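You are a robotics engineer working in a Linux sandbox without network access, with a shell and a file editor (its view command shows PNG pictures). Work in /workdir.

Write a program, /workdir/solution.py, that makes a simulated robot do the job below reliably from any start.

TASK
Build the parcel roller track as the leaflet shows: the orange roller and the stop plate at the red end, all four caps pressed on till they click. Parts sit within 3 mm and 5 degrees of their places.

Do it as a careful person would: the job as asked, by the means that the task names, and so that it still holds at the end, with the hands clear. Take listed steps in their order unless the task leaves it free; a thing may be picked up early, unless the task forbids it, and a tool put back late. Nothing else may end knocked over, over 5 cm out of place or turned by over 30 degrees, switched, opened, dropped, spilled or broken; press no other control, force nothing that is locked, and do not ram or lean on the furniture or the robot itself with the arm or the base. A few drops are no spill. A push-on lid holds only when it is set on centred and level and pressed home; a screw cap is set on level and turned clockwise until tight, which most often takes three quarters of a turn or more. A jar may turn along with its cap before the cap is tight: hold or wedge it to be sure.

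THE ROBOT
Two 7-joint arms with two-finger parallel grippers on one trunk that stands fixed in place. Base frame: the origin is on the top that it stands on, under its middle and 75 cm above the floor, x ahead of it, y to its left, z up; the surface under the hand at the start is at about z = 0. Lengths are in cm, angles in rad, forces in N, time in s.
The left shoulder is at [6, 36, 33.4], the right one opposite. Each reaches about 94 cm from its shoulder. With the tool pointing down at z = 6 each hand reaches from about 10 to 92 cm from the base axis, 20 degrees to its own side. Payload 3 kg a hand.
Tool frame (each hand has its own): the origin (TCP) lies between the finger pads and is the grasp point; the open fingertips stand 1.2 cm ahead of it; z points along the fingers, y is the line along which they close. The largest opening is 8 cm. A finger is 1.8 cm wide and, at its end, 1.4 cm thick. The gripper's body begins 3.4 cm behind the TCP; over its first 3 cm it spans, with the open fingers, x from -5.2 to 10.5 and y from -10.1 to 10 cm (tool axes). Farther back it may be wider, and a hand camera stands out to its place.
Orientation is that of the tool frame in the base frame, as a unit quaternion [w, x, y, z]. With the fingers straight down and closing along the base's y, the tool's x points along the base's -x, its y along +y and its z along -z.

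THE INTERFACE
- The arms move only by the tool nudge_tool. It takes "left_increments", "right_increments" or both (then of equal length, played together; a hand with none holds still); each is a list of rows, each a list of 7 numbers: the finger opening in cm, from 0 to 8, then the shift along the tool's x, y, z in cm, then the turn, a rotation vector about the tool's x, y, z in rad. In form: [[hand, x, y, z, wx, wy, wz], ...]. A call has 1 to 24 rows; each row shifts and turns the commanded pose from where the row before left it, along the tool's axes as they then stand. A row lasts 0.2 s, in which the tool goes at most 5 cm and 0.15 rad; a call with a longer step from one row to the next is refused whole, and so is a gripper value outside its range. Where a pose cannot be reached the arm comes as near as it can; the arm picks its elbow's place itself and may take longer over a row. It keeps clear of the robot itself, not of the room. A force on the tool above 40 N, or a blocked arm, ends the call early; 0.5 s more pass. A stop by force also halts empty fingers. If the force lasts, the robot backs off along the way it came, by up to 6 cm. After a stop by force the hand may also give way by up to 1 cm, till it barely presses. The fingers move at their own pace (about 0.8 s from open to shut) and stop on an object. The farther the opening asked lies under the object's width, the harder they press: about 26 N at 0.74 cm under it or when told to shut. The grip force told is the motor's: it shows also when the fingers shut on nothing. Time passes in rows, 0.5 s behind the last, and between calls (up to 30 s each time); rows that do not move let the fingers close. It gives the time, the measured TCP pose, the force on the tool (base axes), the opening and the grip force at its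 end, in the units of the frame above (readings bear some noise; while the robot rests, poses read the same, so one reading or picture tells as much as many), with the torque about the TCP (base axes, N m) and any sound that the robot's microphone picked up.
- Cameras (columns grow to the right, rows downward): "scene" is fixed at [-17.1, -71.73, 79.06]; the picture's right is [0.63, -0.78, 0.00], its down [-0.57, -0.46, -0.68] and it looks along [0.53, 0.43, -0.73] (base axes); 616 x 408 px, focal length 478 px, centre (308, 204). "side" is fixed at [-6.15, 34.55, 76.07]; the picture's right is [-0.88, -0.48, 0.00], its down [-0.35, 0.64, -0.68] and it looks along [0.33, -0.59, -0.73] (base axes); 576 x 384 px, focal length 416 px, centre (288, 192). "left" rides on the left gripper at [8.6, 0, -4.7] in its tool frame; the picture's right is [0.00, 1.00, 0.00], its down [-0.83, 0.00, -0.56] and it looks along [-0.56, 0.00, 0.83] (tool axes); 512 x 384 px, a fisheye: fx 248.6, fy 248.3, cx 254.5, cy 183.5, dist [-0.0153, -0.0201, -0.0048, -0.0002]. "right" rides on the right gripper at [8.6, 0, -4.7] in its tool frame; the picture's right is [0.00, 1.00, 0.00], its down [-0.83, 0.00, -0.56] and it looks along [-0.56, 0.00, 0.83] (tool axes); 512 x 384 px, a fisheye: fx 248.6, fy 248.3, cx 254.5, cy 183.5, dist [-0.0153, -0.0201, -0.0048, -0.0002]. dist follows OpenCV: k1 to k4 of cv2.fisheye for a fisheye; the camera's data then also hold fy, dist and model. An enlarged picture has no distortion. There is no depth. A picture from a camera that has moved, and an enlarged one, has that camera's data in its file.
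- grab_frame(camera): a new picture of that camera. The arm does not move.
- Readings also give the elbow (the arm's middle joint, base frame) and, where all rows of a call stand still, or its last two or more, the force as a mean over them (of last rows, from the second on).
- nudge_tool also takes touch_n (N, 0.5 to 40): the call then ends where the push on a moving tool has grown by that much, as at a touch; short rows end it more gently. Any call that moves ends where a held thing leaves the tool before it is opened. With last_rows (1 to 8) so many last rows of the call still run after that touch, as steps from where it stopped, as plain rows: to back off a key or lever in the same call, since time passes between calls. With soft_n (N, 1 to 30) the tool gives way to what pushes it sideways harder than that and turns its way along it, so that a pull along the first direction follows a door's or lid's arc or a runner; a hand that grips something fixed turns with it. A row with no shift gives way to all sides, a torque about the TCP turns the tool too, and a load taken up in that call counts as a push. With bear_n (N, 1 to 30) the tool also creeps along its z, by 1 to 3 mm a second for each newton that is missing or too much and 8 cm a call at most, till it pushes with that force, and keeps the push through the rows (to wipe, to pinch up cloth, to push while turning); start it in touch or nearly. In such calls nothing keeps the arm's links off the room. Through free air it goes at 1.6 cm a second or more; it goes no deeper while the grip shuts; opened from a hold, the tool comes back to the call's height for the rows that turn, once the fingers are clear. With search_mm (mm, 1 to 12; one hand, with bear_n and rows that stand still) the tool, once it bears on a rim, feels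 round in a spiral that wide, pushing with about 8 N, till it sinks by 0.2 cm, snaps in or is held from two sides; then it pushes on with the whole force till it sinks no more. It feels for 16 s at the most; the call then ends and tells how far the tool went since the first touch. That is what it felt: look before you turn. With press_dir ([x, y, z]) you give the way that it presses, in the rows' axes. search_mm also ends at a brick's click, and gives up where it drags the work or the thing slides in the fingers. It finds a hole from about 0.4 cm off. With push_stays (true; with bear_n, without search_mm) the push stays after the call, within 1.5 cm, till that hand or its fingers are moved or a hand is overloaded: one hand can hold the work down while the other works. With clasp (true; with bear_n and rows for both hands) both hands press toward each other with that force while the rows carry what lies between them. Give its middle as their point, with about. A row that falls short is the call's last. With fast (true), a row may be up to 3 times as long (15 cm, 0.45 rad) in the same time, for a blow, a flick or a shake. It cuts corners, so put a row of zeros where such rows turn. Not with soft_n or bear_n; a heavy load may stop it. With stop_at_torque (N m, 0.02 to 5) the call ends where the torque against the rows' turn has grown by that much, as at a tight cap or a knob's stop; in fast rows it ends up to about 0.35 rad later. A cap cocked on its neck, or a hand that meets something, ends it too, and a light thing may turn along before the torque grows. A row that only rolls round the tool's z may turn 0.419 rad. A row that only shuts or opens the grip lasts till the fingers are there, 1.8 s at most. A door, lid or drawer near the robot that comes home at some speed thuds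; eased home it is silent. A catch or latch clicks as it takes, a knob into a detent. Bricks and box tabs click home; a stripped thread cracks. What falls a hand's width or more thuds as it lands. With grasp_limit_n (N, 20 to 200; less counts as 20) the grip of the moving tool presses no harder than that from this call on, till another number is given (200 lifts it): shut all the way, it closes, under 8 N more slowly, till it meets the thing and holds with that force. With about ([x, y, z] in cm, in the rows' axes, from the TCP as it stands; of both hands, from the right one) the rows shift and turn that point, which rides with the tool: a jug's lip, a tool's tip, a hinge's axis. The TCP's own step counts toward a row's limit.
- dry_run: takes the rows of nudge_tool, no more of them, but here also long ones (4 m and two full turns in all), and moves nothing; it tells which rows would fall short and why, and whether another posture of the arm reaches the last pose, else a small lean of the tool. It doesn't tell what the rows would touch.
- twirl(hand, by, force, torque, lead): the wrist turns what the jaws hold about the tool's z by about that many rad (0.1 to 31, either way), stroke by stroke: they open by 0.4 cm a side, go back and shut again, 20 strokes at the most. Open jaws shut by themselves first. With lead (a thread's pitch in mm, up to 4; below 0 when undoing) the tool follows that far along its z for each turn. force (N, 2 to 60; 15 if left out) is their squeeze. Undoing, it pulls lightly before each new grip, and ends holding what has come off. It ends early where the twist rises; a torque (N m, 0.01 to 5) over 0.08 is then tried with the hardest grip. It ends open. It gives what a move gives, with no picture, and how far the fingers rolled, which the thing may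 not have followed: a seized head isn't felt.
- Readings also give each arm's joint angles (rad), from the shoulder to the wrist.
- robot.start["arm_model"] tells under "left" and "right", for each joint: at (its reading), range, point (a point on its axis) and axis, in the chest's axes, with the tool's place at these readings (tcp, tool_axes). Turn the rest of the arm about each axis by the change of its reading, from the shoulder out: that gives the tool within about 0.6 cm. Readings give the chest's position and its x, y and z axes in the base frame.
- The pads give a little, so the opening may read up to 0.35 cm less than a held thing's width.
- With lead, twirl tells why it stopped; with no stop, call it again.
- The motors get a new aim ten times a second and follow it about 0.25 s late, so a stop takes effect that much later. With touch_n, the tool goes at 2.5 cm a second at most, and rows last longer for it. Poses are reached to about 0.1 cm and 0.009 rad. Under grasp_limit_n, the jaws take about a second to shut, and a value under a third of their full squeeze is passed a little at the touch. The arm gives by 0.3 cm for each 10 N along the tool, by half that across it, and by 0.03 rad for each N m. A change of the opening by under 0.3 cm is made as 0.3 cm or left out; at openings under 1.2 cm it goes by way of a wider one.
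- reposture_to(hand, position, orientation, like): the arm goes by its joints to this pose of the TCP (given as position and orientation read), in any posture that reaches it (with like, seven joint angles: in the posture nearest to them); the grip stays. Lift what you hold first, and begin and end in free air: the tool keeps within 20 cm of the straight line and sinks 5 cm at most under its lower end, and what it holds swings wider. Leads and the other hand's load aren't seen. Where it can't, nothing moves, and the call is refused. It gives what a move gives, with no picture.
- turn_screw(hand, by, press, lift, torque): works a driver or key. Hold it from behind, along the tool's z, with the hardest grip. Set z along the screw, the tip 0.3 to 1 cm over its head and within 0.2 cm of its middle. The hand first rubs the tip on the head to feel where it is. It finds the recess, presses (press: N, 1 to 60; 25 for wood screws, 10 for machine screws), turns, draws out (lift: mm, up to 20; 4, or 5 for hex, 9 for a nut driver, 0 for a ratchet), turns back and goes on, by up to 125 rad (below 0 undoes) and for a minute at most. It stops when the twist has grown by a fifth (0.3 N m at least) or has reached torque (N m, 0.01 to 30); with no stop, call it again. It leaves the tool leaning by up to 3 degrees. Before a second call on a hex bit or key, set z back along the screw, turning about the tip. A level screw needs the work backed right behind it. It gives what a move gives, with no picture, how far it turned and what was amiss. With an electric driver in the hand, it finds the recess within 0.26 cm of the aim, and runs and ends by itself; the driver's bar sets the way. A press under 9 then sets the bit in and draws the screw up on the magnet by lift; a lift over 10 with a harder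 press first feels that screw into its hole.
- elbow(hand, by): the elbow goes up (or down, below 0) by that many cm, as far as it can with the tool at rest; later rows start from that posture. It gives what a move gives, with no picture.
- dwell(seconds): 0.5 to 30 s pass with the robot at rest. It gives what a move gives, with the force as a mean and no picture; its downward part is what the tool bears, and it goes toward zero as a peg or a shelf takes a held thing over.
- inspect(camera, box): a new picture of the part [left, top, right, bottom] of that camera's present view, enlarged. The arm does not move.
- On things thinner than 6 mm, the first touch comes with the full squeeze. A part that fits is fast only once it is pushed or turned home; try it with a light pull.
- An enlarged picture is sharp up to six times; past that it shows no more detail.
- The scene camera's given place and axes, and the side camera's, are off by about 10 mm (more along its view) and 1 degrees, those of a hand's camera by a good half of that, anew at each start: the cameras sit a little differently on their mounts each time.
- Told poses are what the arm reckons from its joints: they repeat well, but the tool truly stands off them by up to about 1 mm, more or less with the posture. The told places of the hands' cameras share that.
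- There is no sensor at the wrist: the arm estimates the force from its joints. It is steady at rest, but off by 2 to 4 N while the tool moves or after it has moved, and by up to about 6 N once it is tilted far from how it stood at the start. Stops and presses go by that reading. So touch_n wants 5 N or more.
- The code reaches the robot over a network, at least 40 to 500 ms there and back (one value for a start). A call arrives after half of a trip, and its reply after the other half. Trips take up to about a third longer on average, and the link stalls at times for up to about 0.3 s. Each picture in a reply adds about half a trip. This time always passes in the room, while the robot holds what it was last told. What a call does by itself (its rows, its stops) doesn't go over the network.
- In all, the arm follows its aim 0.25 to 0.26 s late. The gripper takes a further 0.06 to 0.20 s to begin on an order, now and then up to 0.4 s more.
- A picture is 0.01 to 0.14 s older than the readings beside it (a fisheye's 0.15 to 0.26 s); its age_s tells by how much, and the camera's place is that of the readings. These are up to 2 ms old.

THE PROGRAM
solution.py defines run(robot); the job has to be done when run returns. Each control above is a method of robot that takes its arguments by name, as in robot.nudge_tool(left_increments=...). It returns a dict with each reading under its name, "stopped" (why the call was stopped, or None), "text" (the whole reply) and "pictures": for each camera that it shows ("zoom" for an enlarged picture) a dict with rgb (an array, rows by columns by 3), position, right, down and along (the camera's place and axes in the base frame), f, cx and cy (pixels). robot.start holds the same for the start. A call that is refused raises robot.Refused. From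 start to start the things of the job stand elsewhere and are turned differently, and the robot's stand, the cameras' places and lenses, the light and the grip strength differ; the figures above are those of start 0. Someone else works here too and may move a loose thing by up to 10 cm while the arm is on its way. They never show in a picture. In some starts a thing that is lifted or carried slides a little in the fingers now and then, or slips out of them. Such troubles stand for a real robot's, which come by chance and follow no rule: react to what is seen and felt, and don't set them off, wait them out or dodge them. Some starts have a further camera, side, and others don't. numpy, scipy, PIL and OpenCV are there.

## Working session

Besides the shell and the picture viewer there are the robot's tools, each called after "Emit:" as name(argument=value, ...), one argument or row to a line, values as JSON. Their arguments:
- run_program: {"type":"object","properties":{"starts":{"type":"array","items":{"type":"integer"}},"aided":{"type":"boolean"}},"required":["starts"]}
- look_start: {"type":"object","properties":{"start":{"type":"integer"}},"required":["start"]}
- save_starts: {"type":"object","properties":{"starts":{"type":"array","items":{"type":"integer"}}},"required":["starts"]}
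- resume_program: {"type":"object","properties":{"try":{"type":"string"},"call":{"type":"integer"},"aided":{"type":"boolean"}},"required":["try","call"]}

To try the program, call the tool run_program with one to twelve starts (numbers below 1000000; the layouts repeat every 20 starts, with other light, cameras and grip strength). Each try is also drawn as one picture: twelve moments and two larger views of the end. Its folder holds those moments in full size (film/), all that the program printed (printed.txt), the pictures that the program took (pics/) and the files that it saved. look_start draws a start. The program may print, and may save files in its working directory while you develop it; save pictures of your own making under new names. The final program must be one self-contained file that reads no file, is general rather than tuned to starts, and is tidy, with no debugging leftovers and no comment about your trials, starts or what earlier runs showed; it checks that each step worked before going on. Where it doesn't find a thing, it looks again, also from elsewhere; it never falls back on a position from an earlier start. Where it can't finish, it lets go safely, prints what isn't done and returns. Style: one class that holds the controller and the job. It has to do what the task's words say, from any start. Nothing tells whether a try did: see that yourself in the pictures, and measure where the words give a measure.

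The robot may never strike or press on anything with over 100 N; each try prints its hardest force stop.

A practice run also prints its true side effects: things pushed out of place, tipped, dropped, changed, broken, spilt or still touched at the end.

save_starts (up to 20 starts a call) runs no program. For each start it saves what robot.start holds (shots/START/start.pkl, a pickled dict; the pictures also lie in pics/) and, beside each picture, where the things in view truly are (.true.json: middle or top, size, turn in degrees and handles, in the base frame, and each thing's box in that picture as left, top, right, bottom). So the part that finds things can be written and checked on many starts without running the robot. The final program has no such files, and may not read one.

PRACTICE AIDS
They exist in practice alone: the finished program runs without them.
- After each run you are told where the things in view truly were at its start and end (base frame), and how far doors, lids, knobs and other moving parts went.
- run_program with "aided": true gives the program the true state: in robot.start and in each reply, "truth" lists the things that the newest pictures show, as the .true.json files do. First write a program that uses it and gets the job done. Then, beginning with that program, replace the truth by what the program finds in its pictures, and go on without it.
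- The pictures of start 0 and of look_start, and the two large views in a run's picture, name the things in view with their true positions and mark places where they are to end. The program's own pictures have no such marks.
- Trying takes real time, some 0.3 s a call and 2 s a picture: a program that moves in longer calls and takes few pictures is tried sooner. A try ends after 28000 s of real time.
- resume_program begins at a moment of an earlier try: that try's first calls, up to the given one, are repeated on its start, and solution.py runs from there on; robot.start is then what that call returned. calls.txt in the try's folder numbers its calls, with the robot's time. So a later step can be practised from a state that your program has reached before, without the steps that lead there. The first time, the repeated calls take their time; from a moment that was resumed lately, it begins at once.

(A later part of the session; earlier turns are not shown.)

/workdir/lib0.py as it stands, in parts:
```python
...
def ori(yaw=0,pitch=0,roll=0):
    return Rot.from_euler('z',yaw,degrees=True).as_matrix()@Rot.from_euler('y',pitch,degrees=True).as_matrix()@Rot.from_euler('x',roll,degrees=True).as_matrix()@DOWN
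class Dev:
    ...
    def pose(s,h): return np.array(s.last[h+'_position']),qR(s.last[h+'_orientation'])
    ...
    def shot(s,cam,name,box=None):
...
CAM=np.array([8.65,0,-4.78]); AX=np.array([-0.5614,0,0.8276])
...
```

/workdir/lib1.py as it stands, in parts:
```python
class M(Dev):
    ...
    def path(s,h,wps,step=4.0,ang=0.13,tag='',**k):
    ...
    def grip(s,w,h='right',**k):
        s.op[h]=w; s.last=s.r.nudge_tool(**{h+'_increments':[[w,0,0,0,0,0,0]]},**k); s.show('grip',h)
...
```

View /workdir/v/a.png

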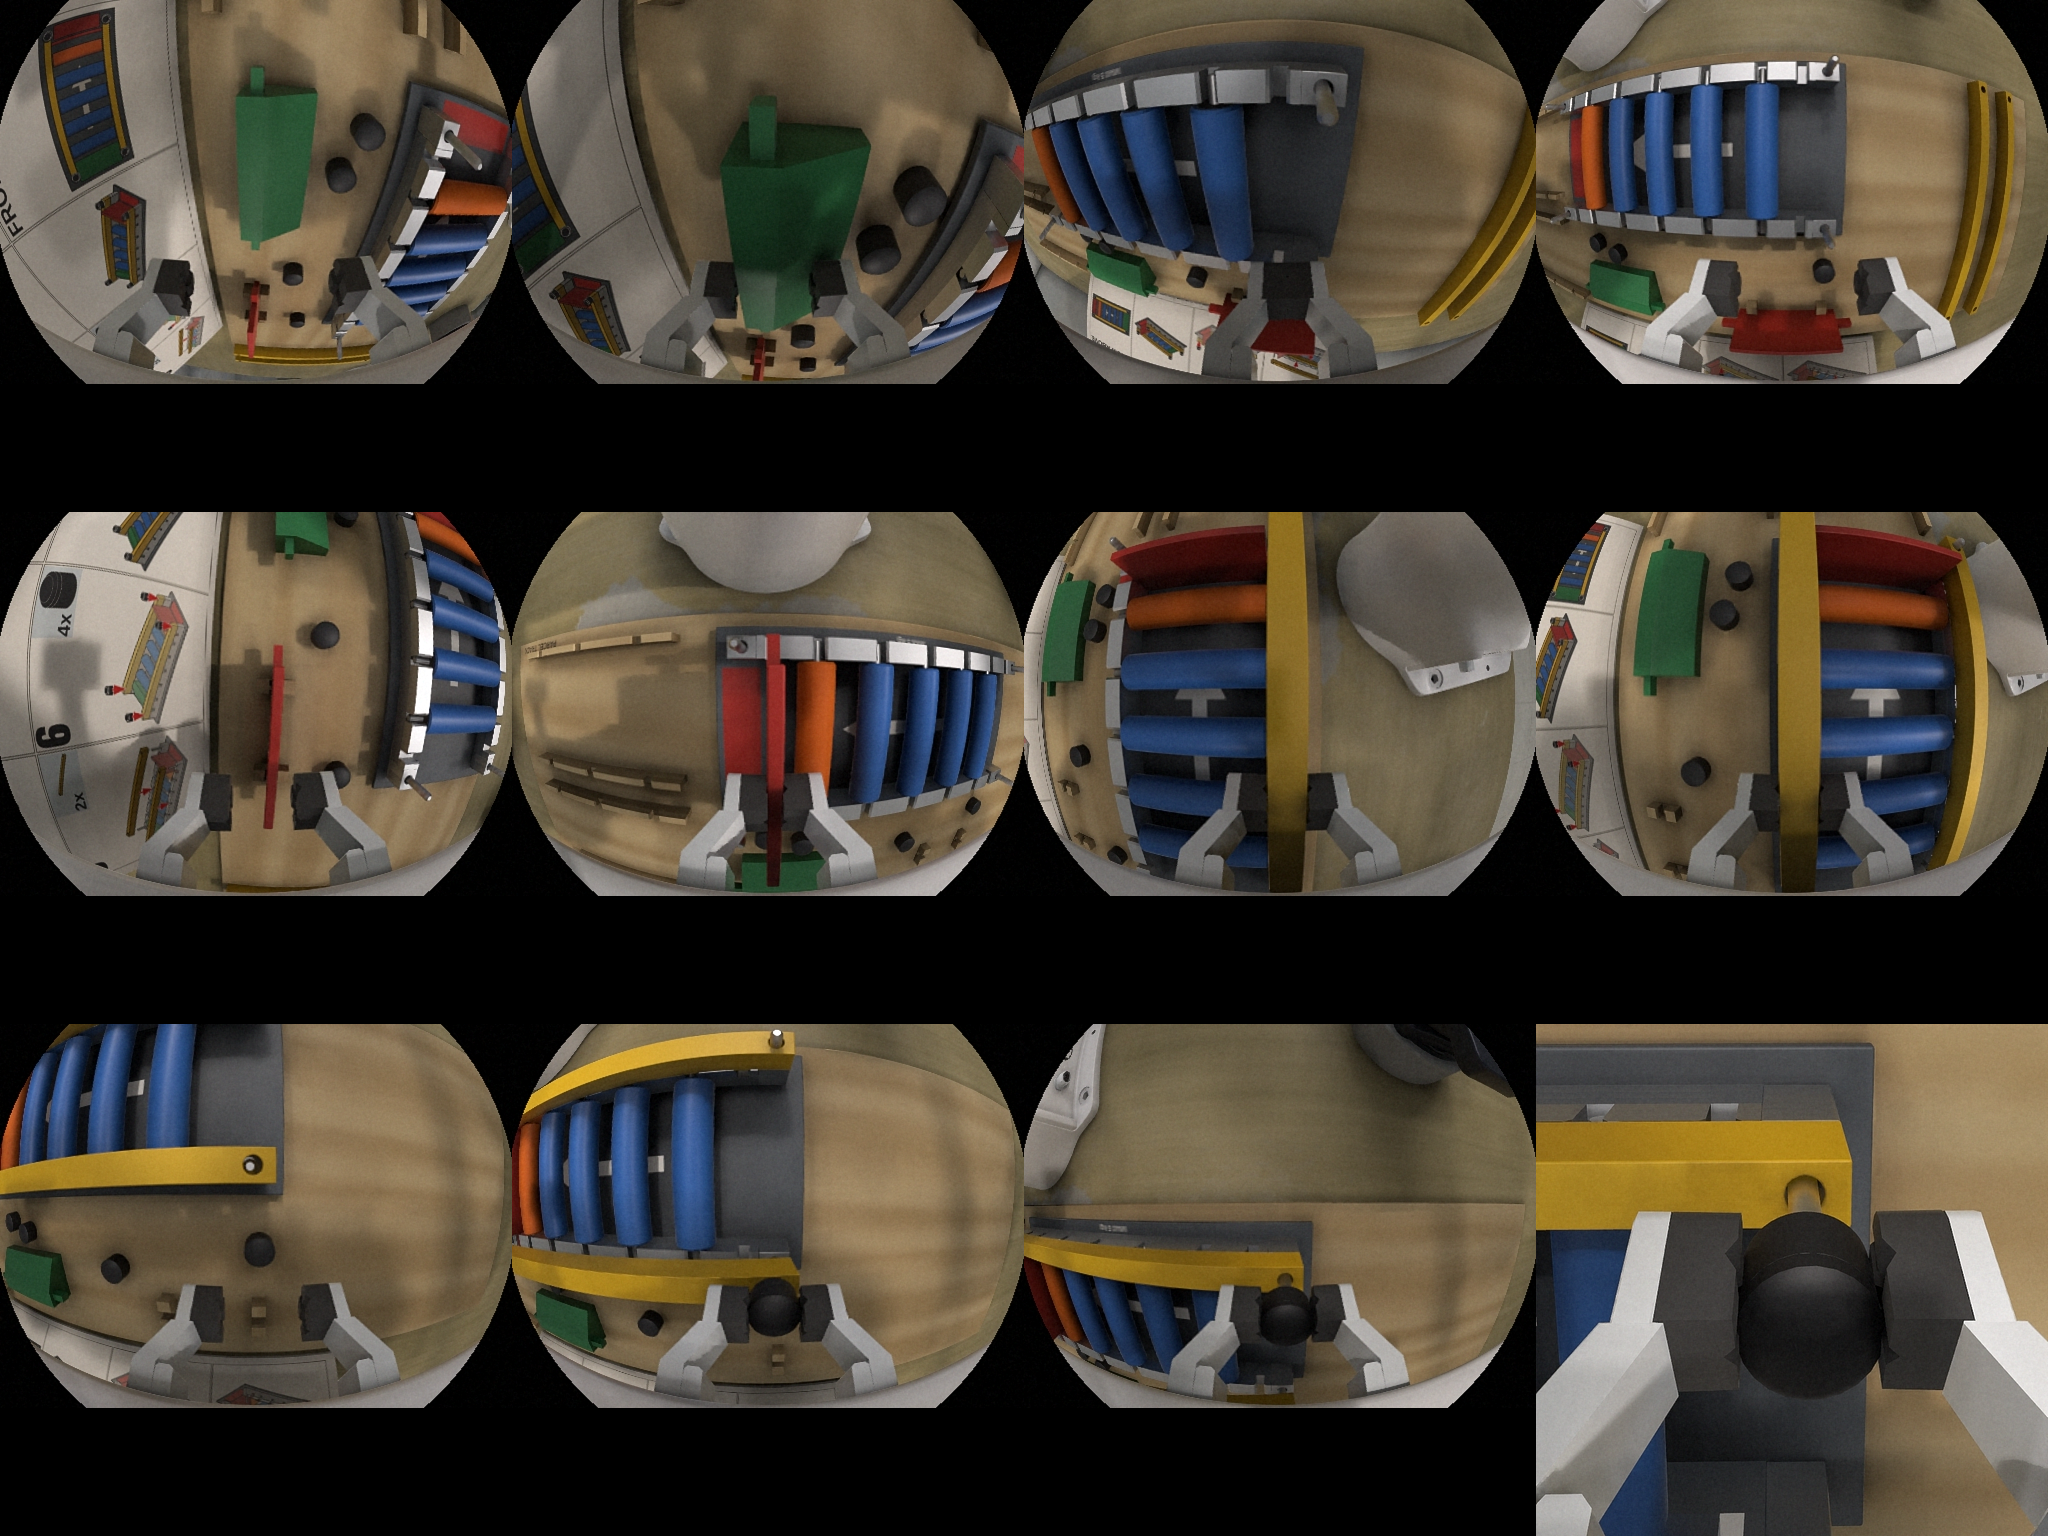

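```bash
cd /workdir && cat > m3.py <<'EOF'
def run(robot):
    np.set_printoptions(precision=2,suppress=True,linewidth=250)
    d=M(robot); h='right'; known={}
    def allt(name,box=None):
        r=d.shot(h,name,box); T=r['truth']; T=T['things'] if isinstance(T,dict) else T
        pickle.dump(T,open(name+'.truth','wb'))
        return T
    def sync():
        p,R=d.pose(h); pc,Rc=d.cmd[h]
        if np.linalg.norm(p-pc)>.2 or Rot.from_matrix(R@Rc.T).magnitude()>.009: d.cmd[h]=(p,R)
    def near(T,name,P):
        T=[t for t in T if name in t['name']]
        t=min(T,key=lambda t:np.linalg.norm(np.array(t['centre'])-P)); print('   truth',t['name'],t['centre'],t['yaw'],t['tilt']); return t
    Z=[64,0,448,384]
    d.path(h,[([33,-30,32],ori(0,20))])
    d.path('left',[([40,20,35],ori(0)),([25,60,35],ori(45))])
    d.path(h,[([36,-24,28],ori(0,34))]); T0=allt('survey')
    for i,(yaw,pit,dist) in enumerate([(0,34,27),(80,34,27),(-40,34,27),(0,8,27),(10,55,25),(70,10,26)]):
        R=ori(yaw,pit); d.path(h,[(np.array([25,-24,1.4])-R@(CAM+dist*AX),R)]); allt('cal%d'%i,Z)
    d.path(h,[([36,4,22],ori(0,34))]); T0=allt('s_rails',Z)
    print([(t['name'],t['centre'],t['yaw']) for t in T0])
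    def bar(name,y,px,zseat,tag):
        t=near(T0,name,[29.8,y,2])
        for k in range(3):
            yaw=(t['yaw']+90)%180-90; R=ori(yaw,35); ax=Rot.from_euler('z',yaw,degrees=True).apply([1,0,0])
            P=np.array(t['centre'])+1.5*ax; P[2]=t['foot_top_z'][1]-.3; d.op[h]=3.6
            if t['centre'][0]>34: print('far bar, stop'); return False
            d.path(h,[(P*[1,1,0]+[0,0,14],R),(P+[0,0,7],R)],tag='hover'); sync()
            t2=near(allt(tag+'_pre%d'%k,Z),name,t['centre']); mv=np.linalg.norm(np.subtract(t2['centre'],t['centre'])); t=t2
            if mv<.3: break
            print('MOVED',name,mv)
        d.path(h,[(P,R)],step=1,touch_n=8,tag='down'); d.grip(0)
        R2=ori(90,35); hz=P[2]-t['foot_top_z'][0]; Q=np.array([px,-24+1.5,7.6+0.7+hz])
        d.path(h,[(P*[1,1,0]+[0,0,12.5],R),([27,-20,12.5],R2),(Q+[0,0,0.7],R2),(Q,R2)],step=3,tag='carry')
        t=near(allt(tag+'_held',Z),name,Q)
        if d.last['stopped'] or t['tilt']>1 or np.linalg.norm(np.subtract(t['centre'][:2],[px,-24]))>.45: print('ANOMALY',d.last['text']); return False
        Q[:2]+=np.array([px,-24])-t['centre'][:2]
        d.path(h,[(Q,R2),(Q*[1,1,0]+[0,0,zseat+hz-0.4],R2)],step=0.5,touch_n=12,tag='insert')
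        d.grip(3); d.path(h,[(Q+[0,2,0],R2),([28,-20,16],R2)],tag='up'); sync()
        near(allt(tag+'_done',Z),name,Q); return True
    def end():
        d.grip(max(3,d.op[h])); d.path(h,[(d.pose(h)[0]*[1,1,0]+[0,0,16],d.pose(h)[1]),([36,-24,28],ori(0,34))]); print([(t['name'],t['centre'],t['yaw'],t['tilt']) for t in allt('final')])
    if not bar('rail',-4,17.7,1.4,'rail1') or not bar('rail',1.2,29.5,1.4,'rail2'): return end()
    for i,(x,y,u) in enumerate([(22.4,-52.1,8.6),(22.4,-45.6,4.3),(37.2,-45.6,0),(37.2,-52.1,-4.3),(22.4,-58.6,-8.6)]):
        R=ori(0,28); P=np.array([x,y,2.5]); d.op[h]=4.5; tag='roll%d'%i
        d.path(h,[([30,y,14],R),(P+[1,0,7],R)],tag='hover'); sync()
        t=near(allt(tag+'_pre',Z),'roller',P)
        if np.linalg.norm(t['centre']-P)>.8: print('MOVED roller'); continue
        d.path(h,[(P+[0,0,2],R),(P,R)],step=1,touch_n=8,tag='down'); d.grip(0)
        Q=np.array([23.6,-24-u,6.3])
        d.path(h,[(P+[0,0,3],R),([27,y,10.5],R),([27,Q[1],10.5],R),(Q,R)],step=3,tag='carry')
        t=near(allt(tag+'_held',Z),'roller',Q)
        if d.last['stopped'] or abs(t['tilt']-90)>1 or np.linalg.norm(t['centre']-Q+[0,0,.4])>.35: print('ANOMALY',d.last['text']); return end()
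        Q[:2]+=np.array([23.6,-24-u])-t['centre'][:2]
        d.path(h,[(Q,R),(Q*[1,1,0]+[0,0,3.3],R)],step=0.5,touch_n=7,tag='insert')
        d.grip(2.9); d.path(h,[(Q,R),(Q+[4,0,5],R)],step=2,tag='up'); sync()
    end()
EOF
cat lib0.py lib1.py m3.py > solution.py
```

```text
(no output)
```

Emit:
run_program(
  starts=[1,2,3,4,5,6,7,8,9,10,11,12],
  aided=true,
)

```text
start 1: the program ran to its end; ended at 33 s after 28 calls; force stops 0; side effects: none; picture: runs/010_start1/film.png
truly, at the start (base frame, cm): slotted rail middle [29.8, -4.0, 2.0], turned 0.0 degrees; yellow guide bar middle [29.8, 6.4, 1.7], turned 0.0 degrees; slotted rail middle [29.8, 1.2, 2.0], turned 0.0 degrees; yellow guide bar middle [36.4, 11.9, 1.7], turned 1.0 degrees; blue roller middle [22.4, -45.6, 2.1], turned -90.0 degrees; blue roller middle [22.4, -58.6, 2.1], turned -90.0 degrees; blue roller middle [37.2, -45.6, 2.1], turned -90.0 degrees; blue roller middle [37.2, -52.1, 2.1], turned -90.0 degrees; orange brake roller middle [22.4, -52.1, 2.1], turned -90.0 degrees; red stop plate middle [40.3, -13.5, 3.9], turned 0.0 degrees; green ramp middle [39.2, -33.0, 2.2], turned 0.0 degrees; push cap middle [34.4, -7.0, 1.5], turned -178.0 degrees; push cap middle [36.8, -18.1, 1.5], turned 14.0 degrees; push cap middle [34.8, -32.5, 1.5], turned -90.0 degrees; push cap middle [34.8, -38.0, 1.5], turned -90.0 degrees; track leaflet middle [55.2, -24.0, 13.3], turned -90.0 degrees
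truly, at the end (base frame, cm): slotted rail middle [29.8, -4.0, 2.0], turned 0.0 degrees; yellow guide bar middle [29.8, 6.4, 1.7], turned 0.0 degrees; slotted rail middle [29.8, 1.2, 2.0], turned 0.0 degrees; yellow guide bar middle [36.4, 11.9, 1.7], turned 1.0 degrees; blue roller middle [22.4, -45.6, 2.1], turned -90.0 degrees; blue roller middle [22.4, -58.6, 2.1], turned -90.0 degrees; blue roller middle [37.2, -45.6, 2.1], turned -90.0 degrees; blue roller middle [37.2, -52.1, 2.1], turned -90.0 degrees; orange brake roller middle [22.4, -52.1, 2.1], turned -90.0 degrees; red stop plate middle [40.3, -13.5, 3.9], turned 0.0 degrees; green ramp middle [39.2, -33.0, 2.2], turned 0.0 degrees; push cap middle [34.4, -7.0, 1.5], turned -178.0 degrees; push cap middle [36.8, -18.1, 1.5], turned 14.0 degrees; push cap middle [34.8, -32.5, 1.5], turned -90.0 degrees; push cap middle [34.8, -38.0, 1.5], turned -90.0 degrees; track bed middle [23.6, -24.0, 4.1], turned -90.0 degrees
the tool's z of: [2.443, 0.0]"]
shot rail1_held (512, 512, 3) 119.4 None
   truth slotted rail [29.8, -4.0, 2.0] 0.0 0
ANOMALY clock: 29.6
left_position: [25.01, 59.99, 35.07]
left_orientation: [0.001, -0.383, 0.924, 0.002]
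left_contact_force: [-0.2, -1.4, -1.1]
left_torque: [0.11, 0.04, 0.17]
left_opening: 7.99
left_grip_force: 0.1
left_joint angles: [-0.173, -0.986, -0.599, 2.7, -0.504, 1.363, 0.363]
left_elbow: [-17.0, 36.7, 56.51]
right_position: [23.08, -25.76, 19.17]
right_orientation: [-0.121, 0.06, 0.991, 0.014]
right_contact_force: [-0.1, -0.2, -1.1]
right_torque: [0.08, 0.11, 0.03]
right_opening: 0.0
right_grip_force: 18.1
right_joint angles: [-0.583, -1.703, 1.215, 3.033, 1.152, 1.972, -0.382]
right_elbow: [-16.2, -12.08, 32.09]
right hand out of reach, approached as far as the arm can: row 1 (row 1: the arm would meet the robot's body; short by 0.7 cm and 0.0 rad)
right joints allow a turn about the tool's z of: [2.443, 0.0]
chest position: [0.02, -0.0, 33.4]
chest axes: [[1.0, 0.0, 0.0], [0.0, 1.0, 0.0], [0.0, 0.0, 1.0]]
  31.2 grip     [ 23.11 -25.77  19.17] err [ 5.41 -3.27  8.37] [  284.  -302. -1674.] F [-0.6, -0.2, -1.1] T [0.04, 0.04, 0.04] op 3.0 0.0 [-0.585, -1.702, 1.216, 3.032, 1.15, 1.972, -0.384] ["right joints allow a turn about the tool's z of: [2.443, 0.0]"]
  32.2          [ 23.11 -25.77  19.17] err [-12.89  -1.77  -8.83] [ -11. -350. -131.] F [-0.2, -0.6, -1.4] T [0.12, 0.15, 0.1] op 3.0 0.0 [-0.586, -1.702, 1.215, 3.033, 1.152, 1.972, -0.375] ['right hand out of reach, approached as far as the arm can: row 1 (row 1: joint 2, 4 at its end (1 is at the shoulder); short by 0.5 cm and 0.122 rad)', "right joints allow a turn about the tool's z of: [2.443, 0.0]"]
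shot final (384, 512, 3) 248.6 None
[('slotted rail', [29.8, -4.0, 2.0], 0.0, 0), ('yellow guide bar', [29.8, 6.4, 1.7], 0.0, 0), ('slotted rail', [29.8, 1.2, 2.0], 0.0, 0), ('yellow guide bar', [36.4, 11.9, 1.7], 1.0, 0), ('blue roller', [22.4, -45.6, 2.1], -90.0, 90), ('blue roller', [22.4, -58.6, 2.1], -90.0, 90), ('blue roller', [37.2, -45.6, 2.1], -90.0, 90), ('blue roller', [37.2, -52.1, 2.1], -90.0, 90), ('orange brake roller', [22.4, -52.1, 2.1], -90.0, 90), ('red stop plate', [40.3, -13.5, 3.9], 0.0, 0), ('green ramp', [39.2, -33.0, 2.2], 0.0, 0), ('push cap', [34.4, -7.0, 1.5], -178.0, 0), ('push cap', [36.8, -18.1, 1.5], 14.0, 0), ('push cap', [34.8, -32.5, 1.5], -90.0, 0), ('push cap', [34.8, -38.0, 1.5], -90.0, 0), ('track bed', [23.6, -24.0, 4.1], -90.0, 0)]

start 2: the program ran to its end; ended at 35 s after 28 calls; force stops 0; side effects: none; picture: runs/010_start2/film.png
truly, at the start (base frame, cm): slotted rail middle [29.8, -4.0, 2.0], turned 0.0 degrees; yellow guide bar middle [29.8, 6.4, 1.7], turned 0.0 degrees; slotted rail middle [29.8, 1.2, 2.0], turned 0.0 degrees; yellow guide bar middle [29.8, 11.6, 1.7], turned 0.0 degrees; blue roller middle [22.4, -45.6, 2.1], turned -90.0 degrees; blue roller middle [22.4, -58.6, 2.1], turned -90.0 degrees; blue roller middle [37.2, -45.6, 2.1], turned -90.0 degrees; blue roller middle [37.2, -52.1, 2.1], turned -90.0 degrees; orange brake roller middle [22.4, -52.1, 2.1], turned -90.0 degrees; red stop plate middle [40.3, -13.5, 3.9], turned 0.0 degrees; green ramp middle [39.2, -33.0, 2.2], turned 0.0 degrees; push cap middle [36.7, -8.8, 1.5], turned 163.0 degrees; push cap middle [36.8, -15.5, 1.5], turned 1.0 degrees; push cap middle [34.1, -29.8, 1.5], turned 69.0 degrees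; push cap middle [34.8, -38.0, 1.5], turned -90.0 degrees; track leaflet middle [55.2, -24.0, 13.3], turned -90.0 degrees
truly, at the end (base frame, cm): slotted rail middle [29.8, -4.0, 2.0], turned 0.0 degrees; yellow guide bar middle [29.8, 6.4, 1.7], turned 0.0 degrees; slotted rail middle [29.8, 1.2, 2.0], turned 0.0 degrees; yellow guide bar middle [29.8, 11.6, 1.7], turned 0.0 degrees; blue roller middle [22.4, -45.6, 2.1], turned -90.0 degrees; blue roller middle [22.4, -58.6, 2.1], turned -90.0 degrees; blue roller middle [37.2, -45.6, 2.1], turned -90.0 degrees; blue roller middle [37.2, -52.1, 2.1], turned -90.0 degrees; orange brake roller middle [22.4, -52.1, 2.1], turned -90.0 degrees; red stop plate middle [40.3, -13.5, 3.9], turned 0.0 degrees; green ramp middle [39.2, -33.0, 2.2], turned 0.0 degrees; push cap middle [36.7, -8.8, 1.5], turned 163.0 degrees; push cap middle [36.8, -15.5, 1.5], turned 1.0 degrees; push cap middle [34.1, -29.8, 1.5], turned 69.0 degrees; push cap middle [34.8, -38.0, 1.5], turned -90.0 degrees; track bed middle [23.6, -24.0, 4.1], turned -90.0 degrees
turn about the tool's z of: [2.443, 0.0]"]
shot rail1_held (512, 512, 3) 119.4 None
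   truth slotted rail [29.8, -4.0, 2.0] 0.0 0
ANOMALY clock: 31.5
left_position: [24.97, 59.97, 35.0]
left_orientation: [0.001, -0.383, 0.924, 0.001]
left_contact_force: [-0.7, -0.6, -0.8]
left_torque: [0.2, -0.17, -0.02]
left_opening: 8.01
left_grip_force: 0.0
left_joint angles: [-0.227, -0.96, -0.562, 2.705, -0.466, 1.34, 0.328]
left_elbow: [-16.3, 35.4, 57.21]
right_position: [23.08, -25.8, 19.18]
right_orientation: [-0.121, 0.063, 0.991, 0.014]
right_contact_force: [-0.7, -0.4, -1.4]
right_torque: [0.05, -0.06, 0.03]
right_opening: 0.0
right_grip_force: 27.3
right_joint angles: [-0.583, -1.702, 1.213, 3.033, 1.15, 1.97, -0.377]
right_elbow: [-16.19, -12.1, 32.1]
right hand out of reach, approached as far as the arm can: row 1 (row 1: the arm would meet the robot's body; short by 0.7 cm and 0.0 rad)
right joints allow a turn about the tool's z of: [2.443, 0.0]
chest position: [0.0, 0.01, 33.39]
chest axes: [[1.0, 0.0, 0.0], [0.0, 1.0, 0.0], [0.0, 0.0, 1.0]]
  33.2 grip     [ 23.1  -25.79  19.17] err [ 5.4  -3.29  8.37] [  281.  -302. -1680.] F [-0.8, -0.7, -1.5] T [0.1, -0.05, 0.02] op 3.0 0.1 [-0.586, -1.7, 1.215, 3.032, 1.15, 1.97, -0.379] ["right joints allow a turn about the tool's z of: [2.443, 0.0]"]
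  34.2          [ 23.1  -25.79  19.17] err [-12.9   -1.79  -8.83] [ -12. -348. -129.] F [-0.9, -0.7, -1.5] T [0.1, -0.05, 0.02] op 3.0 0.0 [-0.586, -1.7, 1.215, 3.032, 1.15, 1.97, -0.379] ['right hand out of reach, approached as far as the arm can: row 1 (row 1: joint 2, 4 at its end (1 is at the shoulder); short by 0.6 cm and 0.122 rad)', "right joints allow a turn about the tool's z of: [2.443, 0.0]"]
shot final (384, 512, 3) 248.6 None
[('slotted rail', [29.8, -4.0, 2.0], 0.0, 0), ('yellow guide bar', [29.8, 6.4, 1.7], 0.0, 0), ('slotted rail', [29.8, 1.2, 2.0], 0.0, 0), ('yellow guide bar', [29.8, 11.6, 1.7], 0.0, 0), ('blue roller', [22.4, -45.6, 2.1], -90.0, 90), ('blue roller', [22.4, -58.6, 2.1], -90.0, 90), ('blue roller', [37.2, -45.6, 2.1], -90.0, 90), ('blue roller', [37.2, -52.1, 2.1], -90.0, 90), ('orange brake roller', [22.4, -52.1, 2.1], -90.0, 90), ('red stop plate', [40.3, -13.5, 3.9], 0.0, 0), ('green ramp', [39.2, -33.0, 2.2], 0.0, 0), ('push cap', [36.7, -8.8, 1.5], 163.0, 0), ('push cap', [36.8, -15.5, 1.5], 1.0, 0), ('push cap', [34.1, -29.8, 1.5], 69.0, 0), ('push cap', [34.8, -38.0, 1.5], -90.0, 0), ('track bed', [23.6, -24.0, 4.1], -90.0, 0)]

start 3: the program ran to its end; ended at 30 s after 28 calls; force stops 0; side effects: none; picture: runs/010_start3/film.png
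truly, at the start (base frame, cm): slotted rail middle [29.8, -4.0, 2.0], turned 0.0 degrees; yellow guide bar middle [29.8, 6.4, 1.7], turned 0.0 degrees; slotted rail middle [29.8, 1.2, 2.0], turned 0.0 degrees; yellow guide bar middle [38.1, 13.0, 1.7], turned 5.0 degrees; blue roller middle [22.4, -45.6, 2.1], turned -90.0 degrees; blue roller middle [22.4, -58.6, 2.1], turned -90.0 degrees; blue roller middle [37.2, -45.6, 2.1], turned -90.0 degrees; blue roller middle [37.2, -52.1, 2.1], turned -90.0 degrees; orange brake roller middle [22.4, -52.1, 2.1], turned -90.0 degrees; red stop plate middle [40.3, -13.5, 3.9], turned 0.0 degrees; green ramp middle [39.2, -33.0, 2.2], turned 0.0 degrees; push cap middle [33.8, -8.0, 1.5], turned 114.0 degrees; push cap middle [34.8, -15.5, 1.5], turned -90.0 degrees; push cap middle [34.8, -32.5, 1.5], turned -90.0 degrees; push cap middle [33.8, -41.0, 1.5], turned -150.0 degrees; track leaflet middle [55.2, -24.0, 13.3], turned -90.0 degrees
truly, at the end (base frame, cm): slotted rail middle [29.8, -4.0, 2.0], turned 0.0 degrees; yellow guide bar middle [29.8, 6.4, 1.7], turned 0.0 degrees; slotted rail middle [29.8, 1.2, 2.0], turned 0.0 degrees; yellow guide bar middle [38.1, 13.0, 1.7], turned 5.0 degrees; blue roller middle [22.4, -45.6, 2.1], turned -90.0 degrees; blue roller middle [22.4, -58.6, 2.1], turned -90.0 degrees; blue roller middle [37.2, -45.6, 2.1], turned -90.0 degrees; blue roller middle [37.2, -52.1, 2.1], turned -90.0 degrees; orange brake roller middle [22.4, -52.1, 2.1], turned -90.0 degrees; red stop plate middle [40.3, -13.5, 3.9], turned 0.0 degrees; green ramp middle [39.2, -33.0, 2.2], turned 0.0 degrees; push cap middle [33.8, -8.0, 1.5], turned 114.0 degrees; push cap middle [34.8, -15.5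, 1.5], turned -90.0 degrees; push cap middle [34.8, -32.5, 1.5], turned -90.0 degrees; push cap middle [33.8, -41.0, 1.5], turned -150.0 degrees; track bed middle [23.6, -24.0, 4.1], turned -90.0 degrees
about the tool's z of: [2.443, 0.0]"]
shot rail1_held (512, 512, 3) 119.4 None
   truth slotted rail [29.8, -4.0, 2.0] 0.0 0
ANOMALY clock: 27.0
left_position: [24.99, 60.0, 35.02]
left_orientation: [-0.001, -0.382, 0.924, 0.001]
left_contact_force: [-0.6, -0.7, 0.0]
left_torque: [-0.03, 0.09, 0.09]
left_opening: 8.0
left_grip_force: 0.0
left_joint angles: [-0.19, -0.972, -0.586, 2.7, -0.49, 1.358, 0.347]
left_elbow: [-16.7, 36.29, 56.9]
right_position: [23.1, -25.61, 19.35]
right_orientation: [-0.122, 0.065, 0.99, 0.016]
right_contact_force: [0.2, -0.3, -2.7]
right_torque: [-0.16, 0.23, 0.03]
right_opening: 0.0
right_grip_force: 24.6
right_joint angles: [-0.581, -1.695, 1.203, 3.03, 1.145, 1.969, -0.367]
right_elbow: [-16.31, -12.12, 32.5]
right hand out of reach, approached as far as the arm can: row 1 (row 1: the arm would meet the robot's body; short by 0.9 cm and 0.0 rad)
right joints allow a turn about the tool's z of: [2.443, 0.0]
chest position: [0.01, -0.0, 33.39]
chest axes: [[1.0, 0.0, 0.0], [0.0, 1.0, 0.0], [0.0, 0.0, 1.0]]
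  28.4 grip     [ 23.06 -25.61  19.3 ] err [ 5.36 -3.11  8.5 ] [  278.  -299. -1687.] F [0.3, 0.7, -2.3] T [-0.23, 0.22, 0.06] op 3.0 0.0 [-0.583, -1.693, 1.206, 3.028, 1.143, 1.97, -0.365] ["right joints allow a turn about the tool's z of: [2.443, 0.0]"]
  29.3          [ 23.06 -25.61  19.3 ] err [-12.94  -1.61  -8.7 ] [ -12. -344. -143.] F [0.5, 0.6, -2.2] T [-0.25, 0.22, 0.06] op 3.0 0.1 [-0.583, -1.693, 1.206, 3.03, 1.145, 1.97, -0.358] ['right hand out of reach, approached as far as the arm can: row 1 (row 1: joint 2, 4 at its end (1 is at the shoulder); short by 0.5 cm and 0.122 rad)', "right joints allow a turn about the tool's z of: [2.443, 0.0]"]
shot final (384, 512, 3) 248.6 None
[('slotted rail', [29.8, -4.0, 2.0], 0.0, 0), ('yellow guide bar', [29.8, 6.4, 1.7], 0.0, 0), ('slotted rail', [29.8, 1.2, 2.0], 0.0, 0), ('yellow guide bar', [38.1, 13.0, 1.7], 5.0, 0), ('blue roller', [22.4, -45.6, 2.1], -90.0, 90), ('blue roller', [22.4, -58.6, 2.1], -90.0, 90), ('blue roller', [37.2, -45.6, 2.1], -90.0, 90), ('blue roller', [37.2, -52.1, 2.1], -90.0, 90), ('orange brake roller', [22.4, -52.1, 2.1], -90.0, 90), ('red stop plate', [40.3, -13.5, 3.9], 0.0, 0), ('green ramp', [39.2, -33.0, 2.2], 0.0, 0), ('push cap', [33.8, -8.0, 1.5], 114.0, 0), ('push cap', [34.8, -15.5, 1.5], -90.0, 0), ('push cap', [34.8, -32.5, 1.5], -90.0, 0), ('push cap', [33.8, -41.0, 1.5], -150.0, 0), ('track bed', [23.6, -24.0, 4.1], -90.0, 0)]

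start 4: the program ran to its end; ended at 37 s after 28 calls; force stops 0; side effects: none; picture: runs/010_start4/film.png
truly, at the start (base frame, cm): slotted rail middle [25.3, -4.9, 2.0], turned 179.0 degrees; yellow guide bar middle [29.8, 6.4, 1.7], turned 0.0 degrees; slotted rail middle [29.8, 1.2, 2.0], turned 0.0 degrees; yellow guide bar middle [29.8, 11.6, 1.7], turned 0.0 degrees; blue roller middle [22.4, -45.6, 2.1], turned -90.0 degrees; blue roller middle [22.4, -58.6, 2.1], turned -90.0 degrees; blue roller middle [37.2, -45.6, 2.1], turned -90.0 degrees; blue roller middle [37.2, -52.1, 2.1], turned -90.0 degrees; orange brake roller middle [22.4, -52.1, 2.1], turned -90.0 degrees; red stop plate middle [40.3, -13.5, 3.9], turned 0.0 degrees; green ramp middle [39.2, -33.0, 2.2], turned 0.0 degrees; push cap middle [37.1, -12.0, 1.5], turned 76.0 degrees; push cap middle [36.9, -18.0, 1.5], turned 5.0 degrees; push cap middle [34.8, -32.5, 1.5], turned -90.0 degrees; push cap middle [34.8, -38.0, 1.5], turned -90.0 degrees; track leaflet middle [55.2, -24.0, 13.3], turned -90.0 degrees
truly, at the end (base frame, cm): slotted rail middle [25.3, -4.9, 2.0], turned 179.0 degrees; yellow guide bar middle [29.8, 6.4, 1.7], turned 0.0 degrees; slotted rail middle [29.8, 1.2, 2.0], turned 0.0 degrees; yellow guide bar middle [29.8, 11.6, 1.7], turned 0.0 degrees; blue roller middle [22.4, -45.6, 2.1], turned -90.0 degrees; blue roller middle [22.4, -58.6, 2.1], turned -90.0 degrees; blue roller middle [37.2, -45.6, 2.1], turned -90.0 degrees; blue roller middle [37.2, -52.1, 2.1], turned -90.0 degrees; orange brake roller middle [22.4, -52.1, 2.1], turned -90.0 degrees; red stop plate middle [40.3, -13.5, 3.9], turned 0.0 degrees; green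 ramp middle [39.2, -33.0, 2.2], turned 0.0 degrees; push cap middle [37.1, -12.0, 1.5], turned 76.0 degrees; push cap middle [36.9, -18.0, 1.5], turned 5.0 degrees; push cap middle [34.8, -32.5, 1.5], turned -90.0 degrees; push cap middle [34.8, -38.0, 1.5], turned -90.0 degrees; track bed middle [23.6, -24.0, 4.1], turned -90.0 degrees
.0, -0.349]"]
shot rail1_held (512, 512, 3) 119.4 None
   truth slotted rail [25.3, -4.9, 2.0] 179.0 0
ANOMALY clock: 34.2
left_position: [25.03, 60.02, 35.03]
left_orientation: [0.0, -0.383, 0.924, -0.001]
left_contact_force: [-1.0, -0.7, 1.5]
left_torque: [0.14, -0.08, -0.13]
left_opening: 8.0
left_grip_force: 0.0
left_joint angles: [-0.183, -0.977, -0.593, 2.698, -0.494, 1.358, 0.353]
left_elbow: [-16.8, 36.42, 56.8]
right_position: [21.37, -30.52, 23.71]
right_orientation: [-0.154, -0.41, 0.875, -0.208]
right_contact_force: [1.1, 2.0, 0.8]
right_torque: [-0.14, 0.22, 0.04]
right_opening: 0.0
right_grip_force: 19.5
right_joint angles: [-0.234, -1.723, 1.208, 3.035, 0.691, 1.766, -1.115]
right_elbow: [-23.0, -21.1, 31.49]
right hand out of reach, approached as far as the arm can: row 13 (row 13: joint 2, 4 at its end (1 is at the shoulder); short by 0.5 cm and 0.052 rad)
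right joints allow a turn about the tool's z of: [0.0, -0.349]
chest position: [-0.01, -0.01, 33.4]
chest axes: [[1.0, 0.0, 0.0], [0.0, 1.0, 0.0], [0.0, 0.0, 1.0]]
  35.7 grip     [ 21.37 -30.5   23.71] err [ 3.67 -8.   12.91] [  62. -276. -618.] F [1.2, 2.1, 0.7] T [-0.16, 0.22, 0.04] op 2.99 0.0 [-0.236, -1.721, 1.206, 3.033, 0.693, 1.766, -1.112] ["right joints allow a turn about the tool's z of: [0.0, -0.349]"]
  36.5          [ 21.36 -30.65  23.88] err [-14.64  -6.65  -4.12] [-165. -226.  925.] F [-1.6, 1.7, -0.2] T [-0.25, -0.03, 0.26] op 2.99 0.0 [-0.25, -1.719, 1.197, 3.03, 0.682, 1.772, -1.107] ['right hand out of reach, approached as far as the arm can: row 1 (row 1: joint 2, 4 at its end (1 is at the shoulder); short by 1.5 cm and 0.087 rad)', "right joints allow a turn about the tool's z of: [0.0, -0.349]"]
shot final (384, 512, 3) 248.6 None
[('slotted rail', [25.3, -4.9, 2.0], 179.0, 0), ('yellow guide bar', [29.8, 6.4, 1.7], 0.0, 0), ('slotted rail', [29.8, 1.2, 2.0], 0.0, 0), ('yellow guide bar', [29.8, 11.6, 1.7], 0.0, 0), ('blue roller', [22.4, -45.6, 2.1], -90.0, 90), ('blue roller', [22.4, -58.6, 2.1], -90.0, 90), ('blue roller', [37.2, -45.6, 2.1], -90.0, 90), ('blue roller', [37.2, -52.1, 2.1], -90.0, 90), ('orange brake roller', [22.4, -52.1, 2.1], -90.0, 90), ('red stop plate', [40.3, -13.5, 3.9], 0.0, 0), ('green ramp', [39.2, -33.0, 2.2], 0.0, 0), ('push cap', [37.1, -12.0, 1.5], 76.0, 0), ('push cap', [36.9, -18.0, 1.5], 5.0, 0), ('push cap', [34.8, -32.5, 1.5], -90.0, 0), ('push cap', [34.8, -38.0, 1.5], -90.0, 0), ('track bed', [23.6, -24.0, 4.1], -90.0, 0)]

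start 5: the program ran to its end; ended at 33 s after 28 calls; force stops 0; side effects: none; picture: runs/010_start5/film.png
truly, at the start (base frame, cm): slotted rail middle [29.8, -4.0, 2.0], turned 0.0 degrees; yellow guide bar middle [29.8, 6.4, 1.7], turned 0.0 degrees; slotted rail middle [29.8, 1.2, 2.0], turned 0.0 degrees; yellow guide bar middle [39.8, 13.2, 1.7], turned 165.0 degrees; blue roller middle [22.4, -45.6, 2.1], turned -90.0 degrees; blue roller middle [22.4, -58.6, 2.1], turned -90.0 degrees; blue roller middle [37.2, -45.6, 2.1], turned -90.0 degrees; blue roller middle [37.2, -52.1, 2.1], turned -90.0 degrees; orange brake roller middle [22.4, -52.1, 2.1], turned -90.0 degrees; red stop plate middle [40.3, -13.5, 3.9], turned 0.0 degrees; green ramp middle [39.2, -33.0, 2.2], turned 0.0 degrees; push cap middle [34.9, -8.0, 1.5], turned -111.0 degrees; push cap middle [35.8, -22.2, 1.5], turned -65.0 degrees; push cap middle [34.8, -32.5, 1.5], turned -90.0 degrees; push cap middle [34.8, -38.0, 1.5], turned -90.0 degrees; track leaflet middle [55.2, -24.0, 13.3], turned -90.0 degrees
truly, at the end (base frame, cm): slotted rail middle [29.8, -4.0, 2.0], turned 0.0 degrees; yellow guide bar middle [29.8, 6.4, 1.7], turned 0.0 degrees; slotted rail middle [29.8, 1.2, 2.0], turned 0.0 degrees; yellow guide bar middle [39.8, 13.2, 1.7], turned 165.0 degrees; blue roller middle [22.4, -45.6, 2.1], turned -90.0 degrees; blue roller middle [22.4, -58.6, 2.1], turned -90.0 degrees; blue roller middle [37.2, -45.6, 2.1], turned -90.0 degrees; blue roller middle [37.2, -52.1, 2.1], turned -90.0 degrees; orange brake roller middle [22.4, -52.1, 2.1], turned -90.0 degrees; red stop plate middle [40.3, -13.5, 3.9], turned 0.0 degrees;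 green ramp middle [39.2, -33.0, 2.2], turned 0.0 degrees; push cap middle [34.9, -8.0, 1.5], turned -111.0 degrees; push cap middle [35.8, -22.2, 1.5], turned -65.0 degrees; push cap middle [34.8, -32.5, 1.5], turned -90.0 degrees; push cap middle [34.8, -38.0, 1.5], turned -90.0 degrees; track bed middle [23.6, -24.0, 4.1], turned -90.0 degrees
out the tool's z of: [2.443, 0.0]"]
shot rail1_held (512, 512, 3) 119.4 None
   truth slotted rail [29.8, -4.0, 2.0] 0.0 0
ANOMALY clock: 30.0
left_position: [25.01, 59.99, 34.98]
left_orientation: [0.001, -0.381, 0.924, 0.001]
left_contact_force: [-0.4, -0.8, 1.8]
left_torque: [-0.01, -0.02, -0.01]
left_opening: 8.0
left_grip_force: 0.0
left_joint angles: [-0.187, -0.977, -0.592, 2.702, -0.494, 1.356, 0.351]
left_elbow: [-16.8, 36.41, 56.82]
right_position: [23.16, -25.78, 19.16]
right_orientation: [-0.123, 0.063, 0.99, 0.012]
right_contact_force: [3.8, -1.0, 0.2]
right_torque: [0.16, 0.45, 0.05]
right_opening: 0.0
right_grip_force: 35.1
right_joint angles: [-0.592, -1.7, 1.218, 3.026, 1.148, 1.974, -0.38]
right_elbow: [-16.0, -11.9, 32.19]
right hand out of reach, approached as far as the arm can: row 1 (row 1: the arm would meet the robot's body; short by 0.7 cm and 0.0 rad)
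right joints allow a turn about the tool's z of: [2.443, 0.0]
chest position: [-0.01, 0.01, 33.4]
chest axes: [[1.0, 0.0, 0.0], [0.0, 1.0, 0.0], [0.0, 0.0, 1.0]]
  31.7 grip     [ 23.13 -25.79  19.14] err [ 5.43 -3.29  8.34] [  276.  -300. -1680.] F [3.9, -1.5, -0.5] T [0.23, 0.46, 0.04] op 3.0 0.1 [-0.592, -1.7, 1.218, 3.028, 1.148, 1.974, -0.38] ["right joints allow a turn about the tool's z of: [2.443, 0.0]"]
  32.6          [ 23.13 -25.79  19.14] err [-12.87  -1.79  -8.86] [ -14. -344. -128.] F [3.8, -1.3, -0.4] T [0.21, 0.46, 0.04] op 3.0 0.2 [-0.592, -1.7, 1.218, 3.028, 1.148, 1.974, -0.38] ['right hand out of reach, approached as far as the arm can: row 1 (row 1: joint 2, 4 at its end (1 is at the shoulder); short by 0.6 cm and 0.122 rad)', "right joints allow a turn about the tool's z of: [2.443, 0.0]"]
shot final (384, 512, 3) 248.6 None
[('slotted rail', [29.8, -4.0, 2.0], 0.0, 0), ('yellow guide bar', [29.8, 6.4, 1.7], 0.0, 0), ('slotted rail', [29.8, 1.2, 2.0], 0.0, 0), ('yellow guide bar', [39.8, 13.2, 1.7], 165.0, 0), ('blue roller', [22.4, -45.6, 2.1], -90.0, 90), ('blue roller', [22.4, -58.6, 2.1], -90.0, 90), ('blue roller', [37.2, -45.6, 2.1], -90.0, 90), ('blue roller', [37.2, -52.1, 2.1], -90.0, 90), ('orange brake roller', [22.4, -52.1, 2.1], -90.0, 90), ('red stop plate', [40.3, -13.5, 3.9], 0.0, 0), ('green ramp', [39.2, -33.0, 2.2], 0.0, 0), ('push cap', [34.9, -8.0, 1.5], -111.0, 0), ('push cap', [35.8, -22.2, 1.5], -65.0, 0), ('push cap', [34.8, -32.5, 1.5], -90.0, 0), ('push cap', [34.8, -38.0, 1.5], -90.0, 0), ('track bed', [23.6, -24.0, 4.1], -90.0, 0)]

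start 6: the program ran to its end; ended at 33 s after 28 calls; force stops 0; side effects: none; picture: runs/010_start6/film.png
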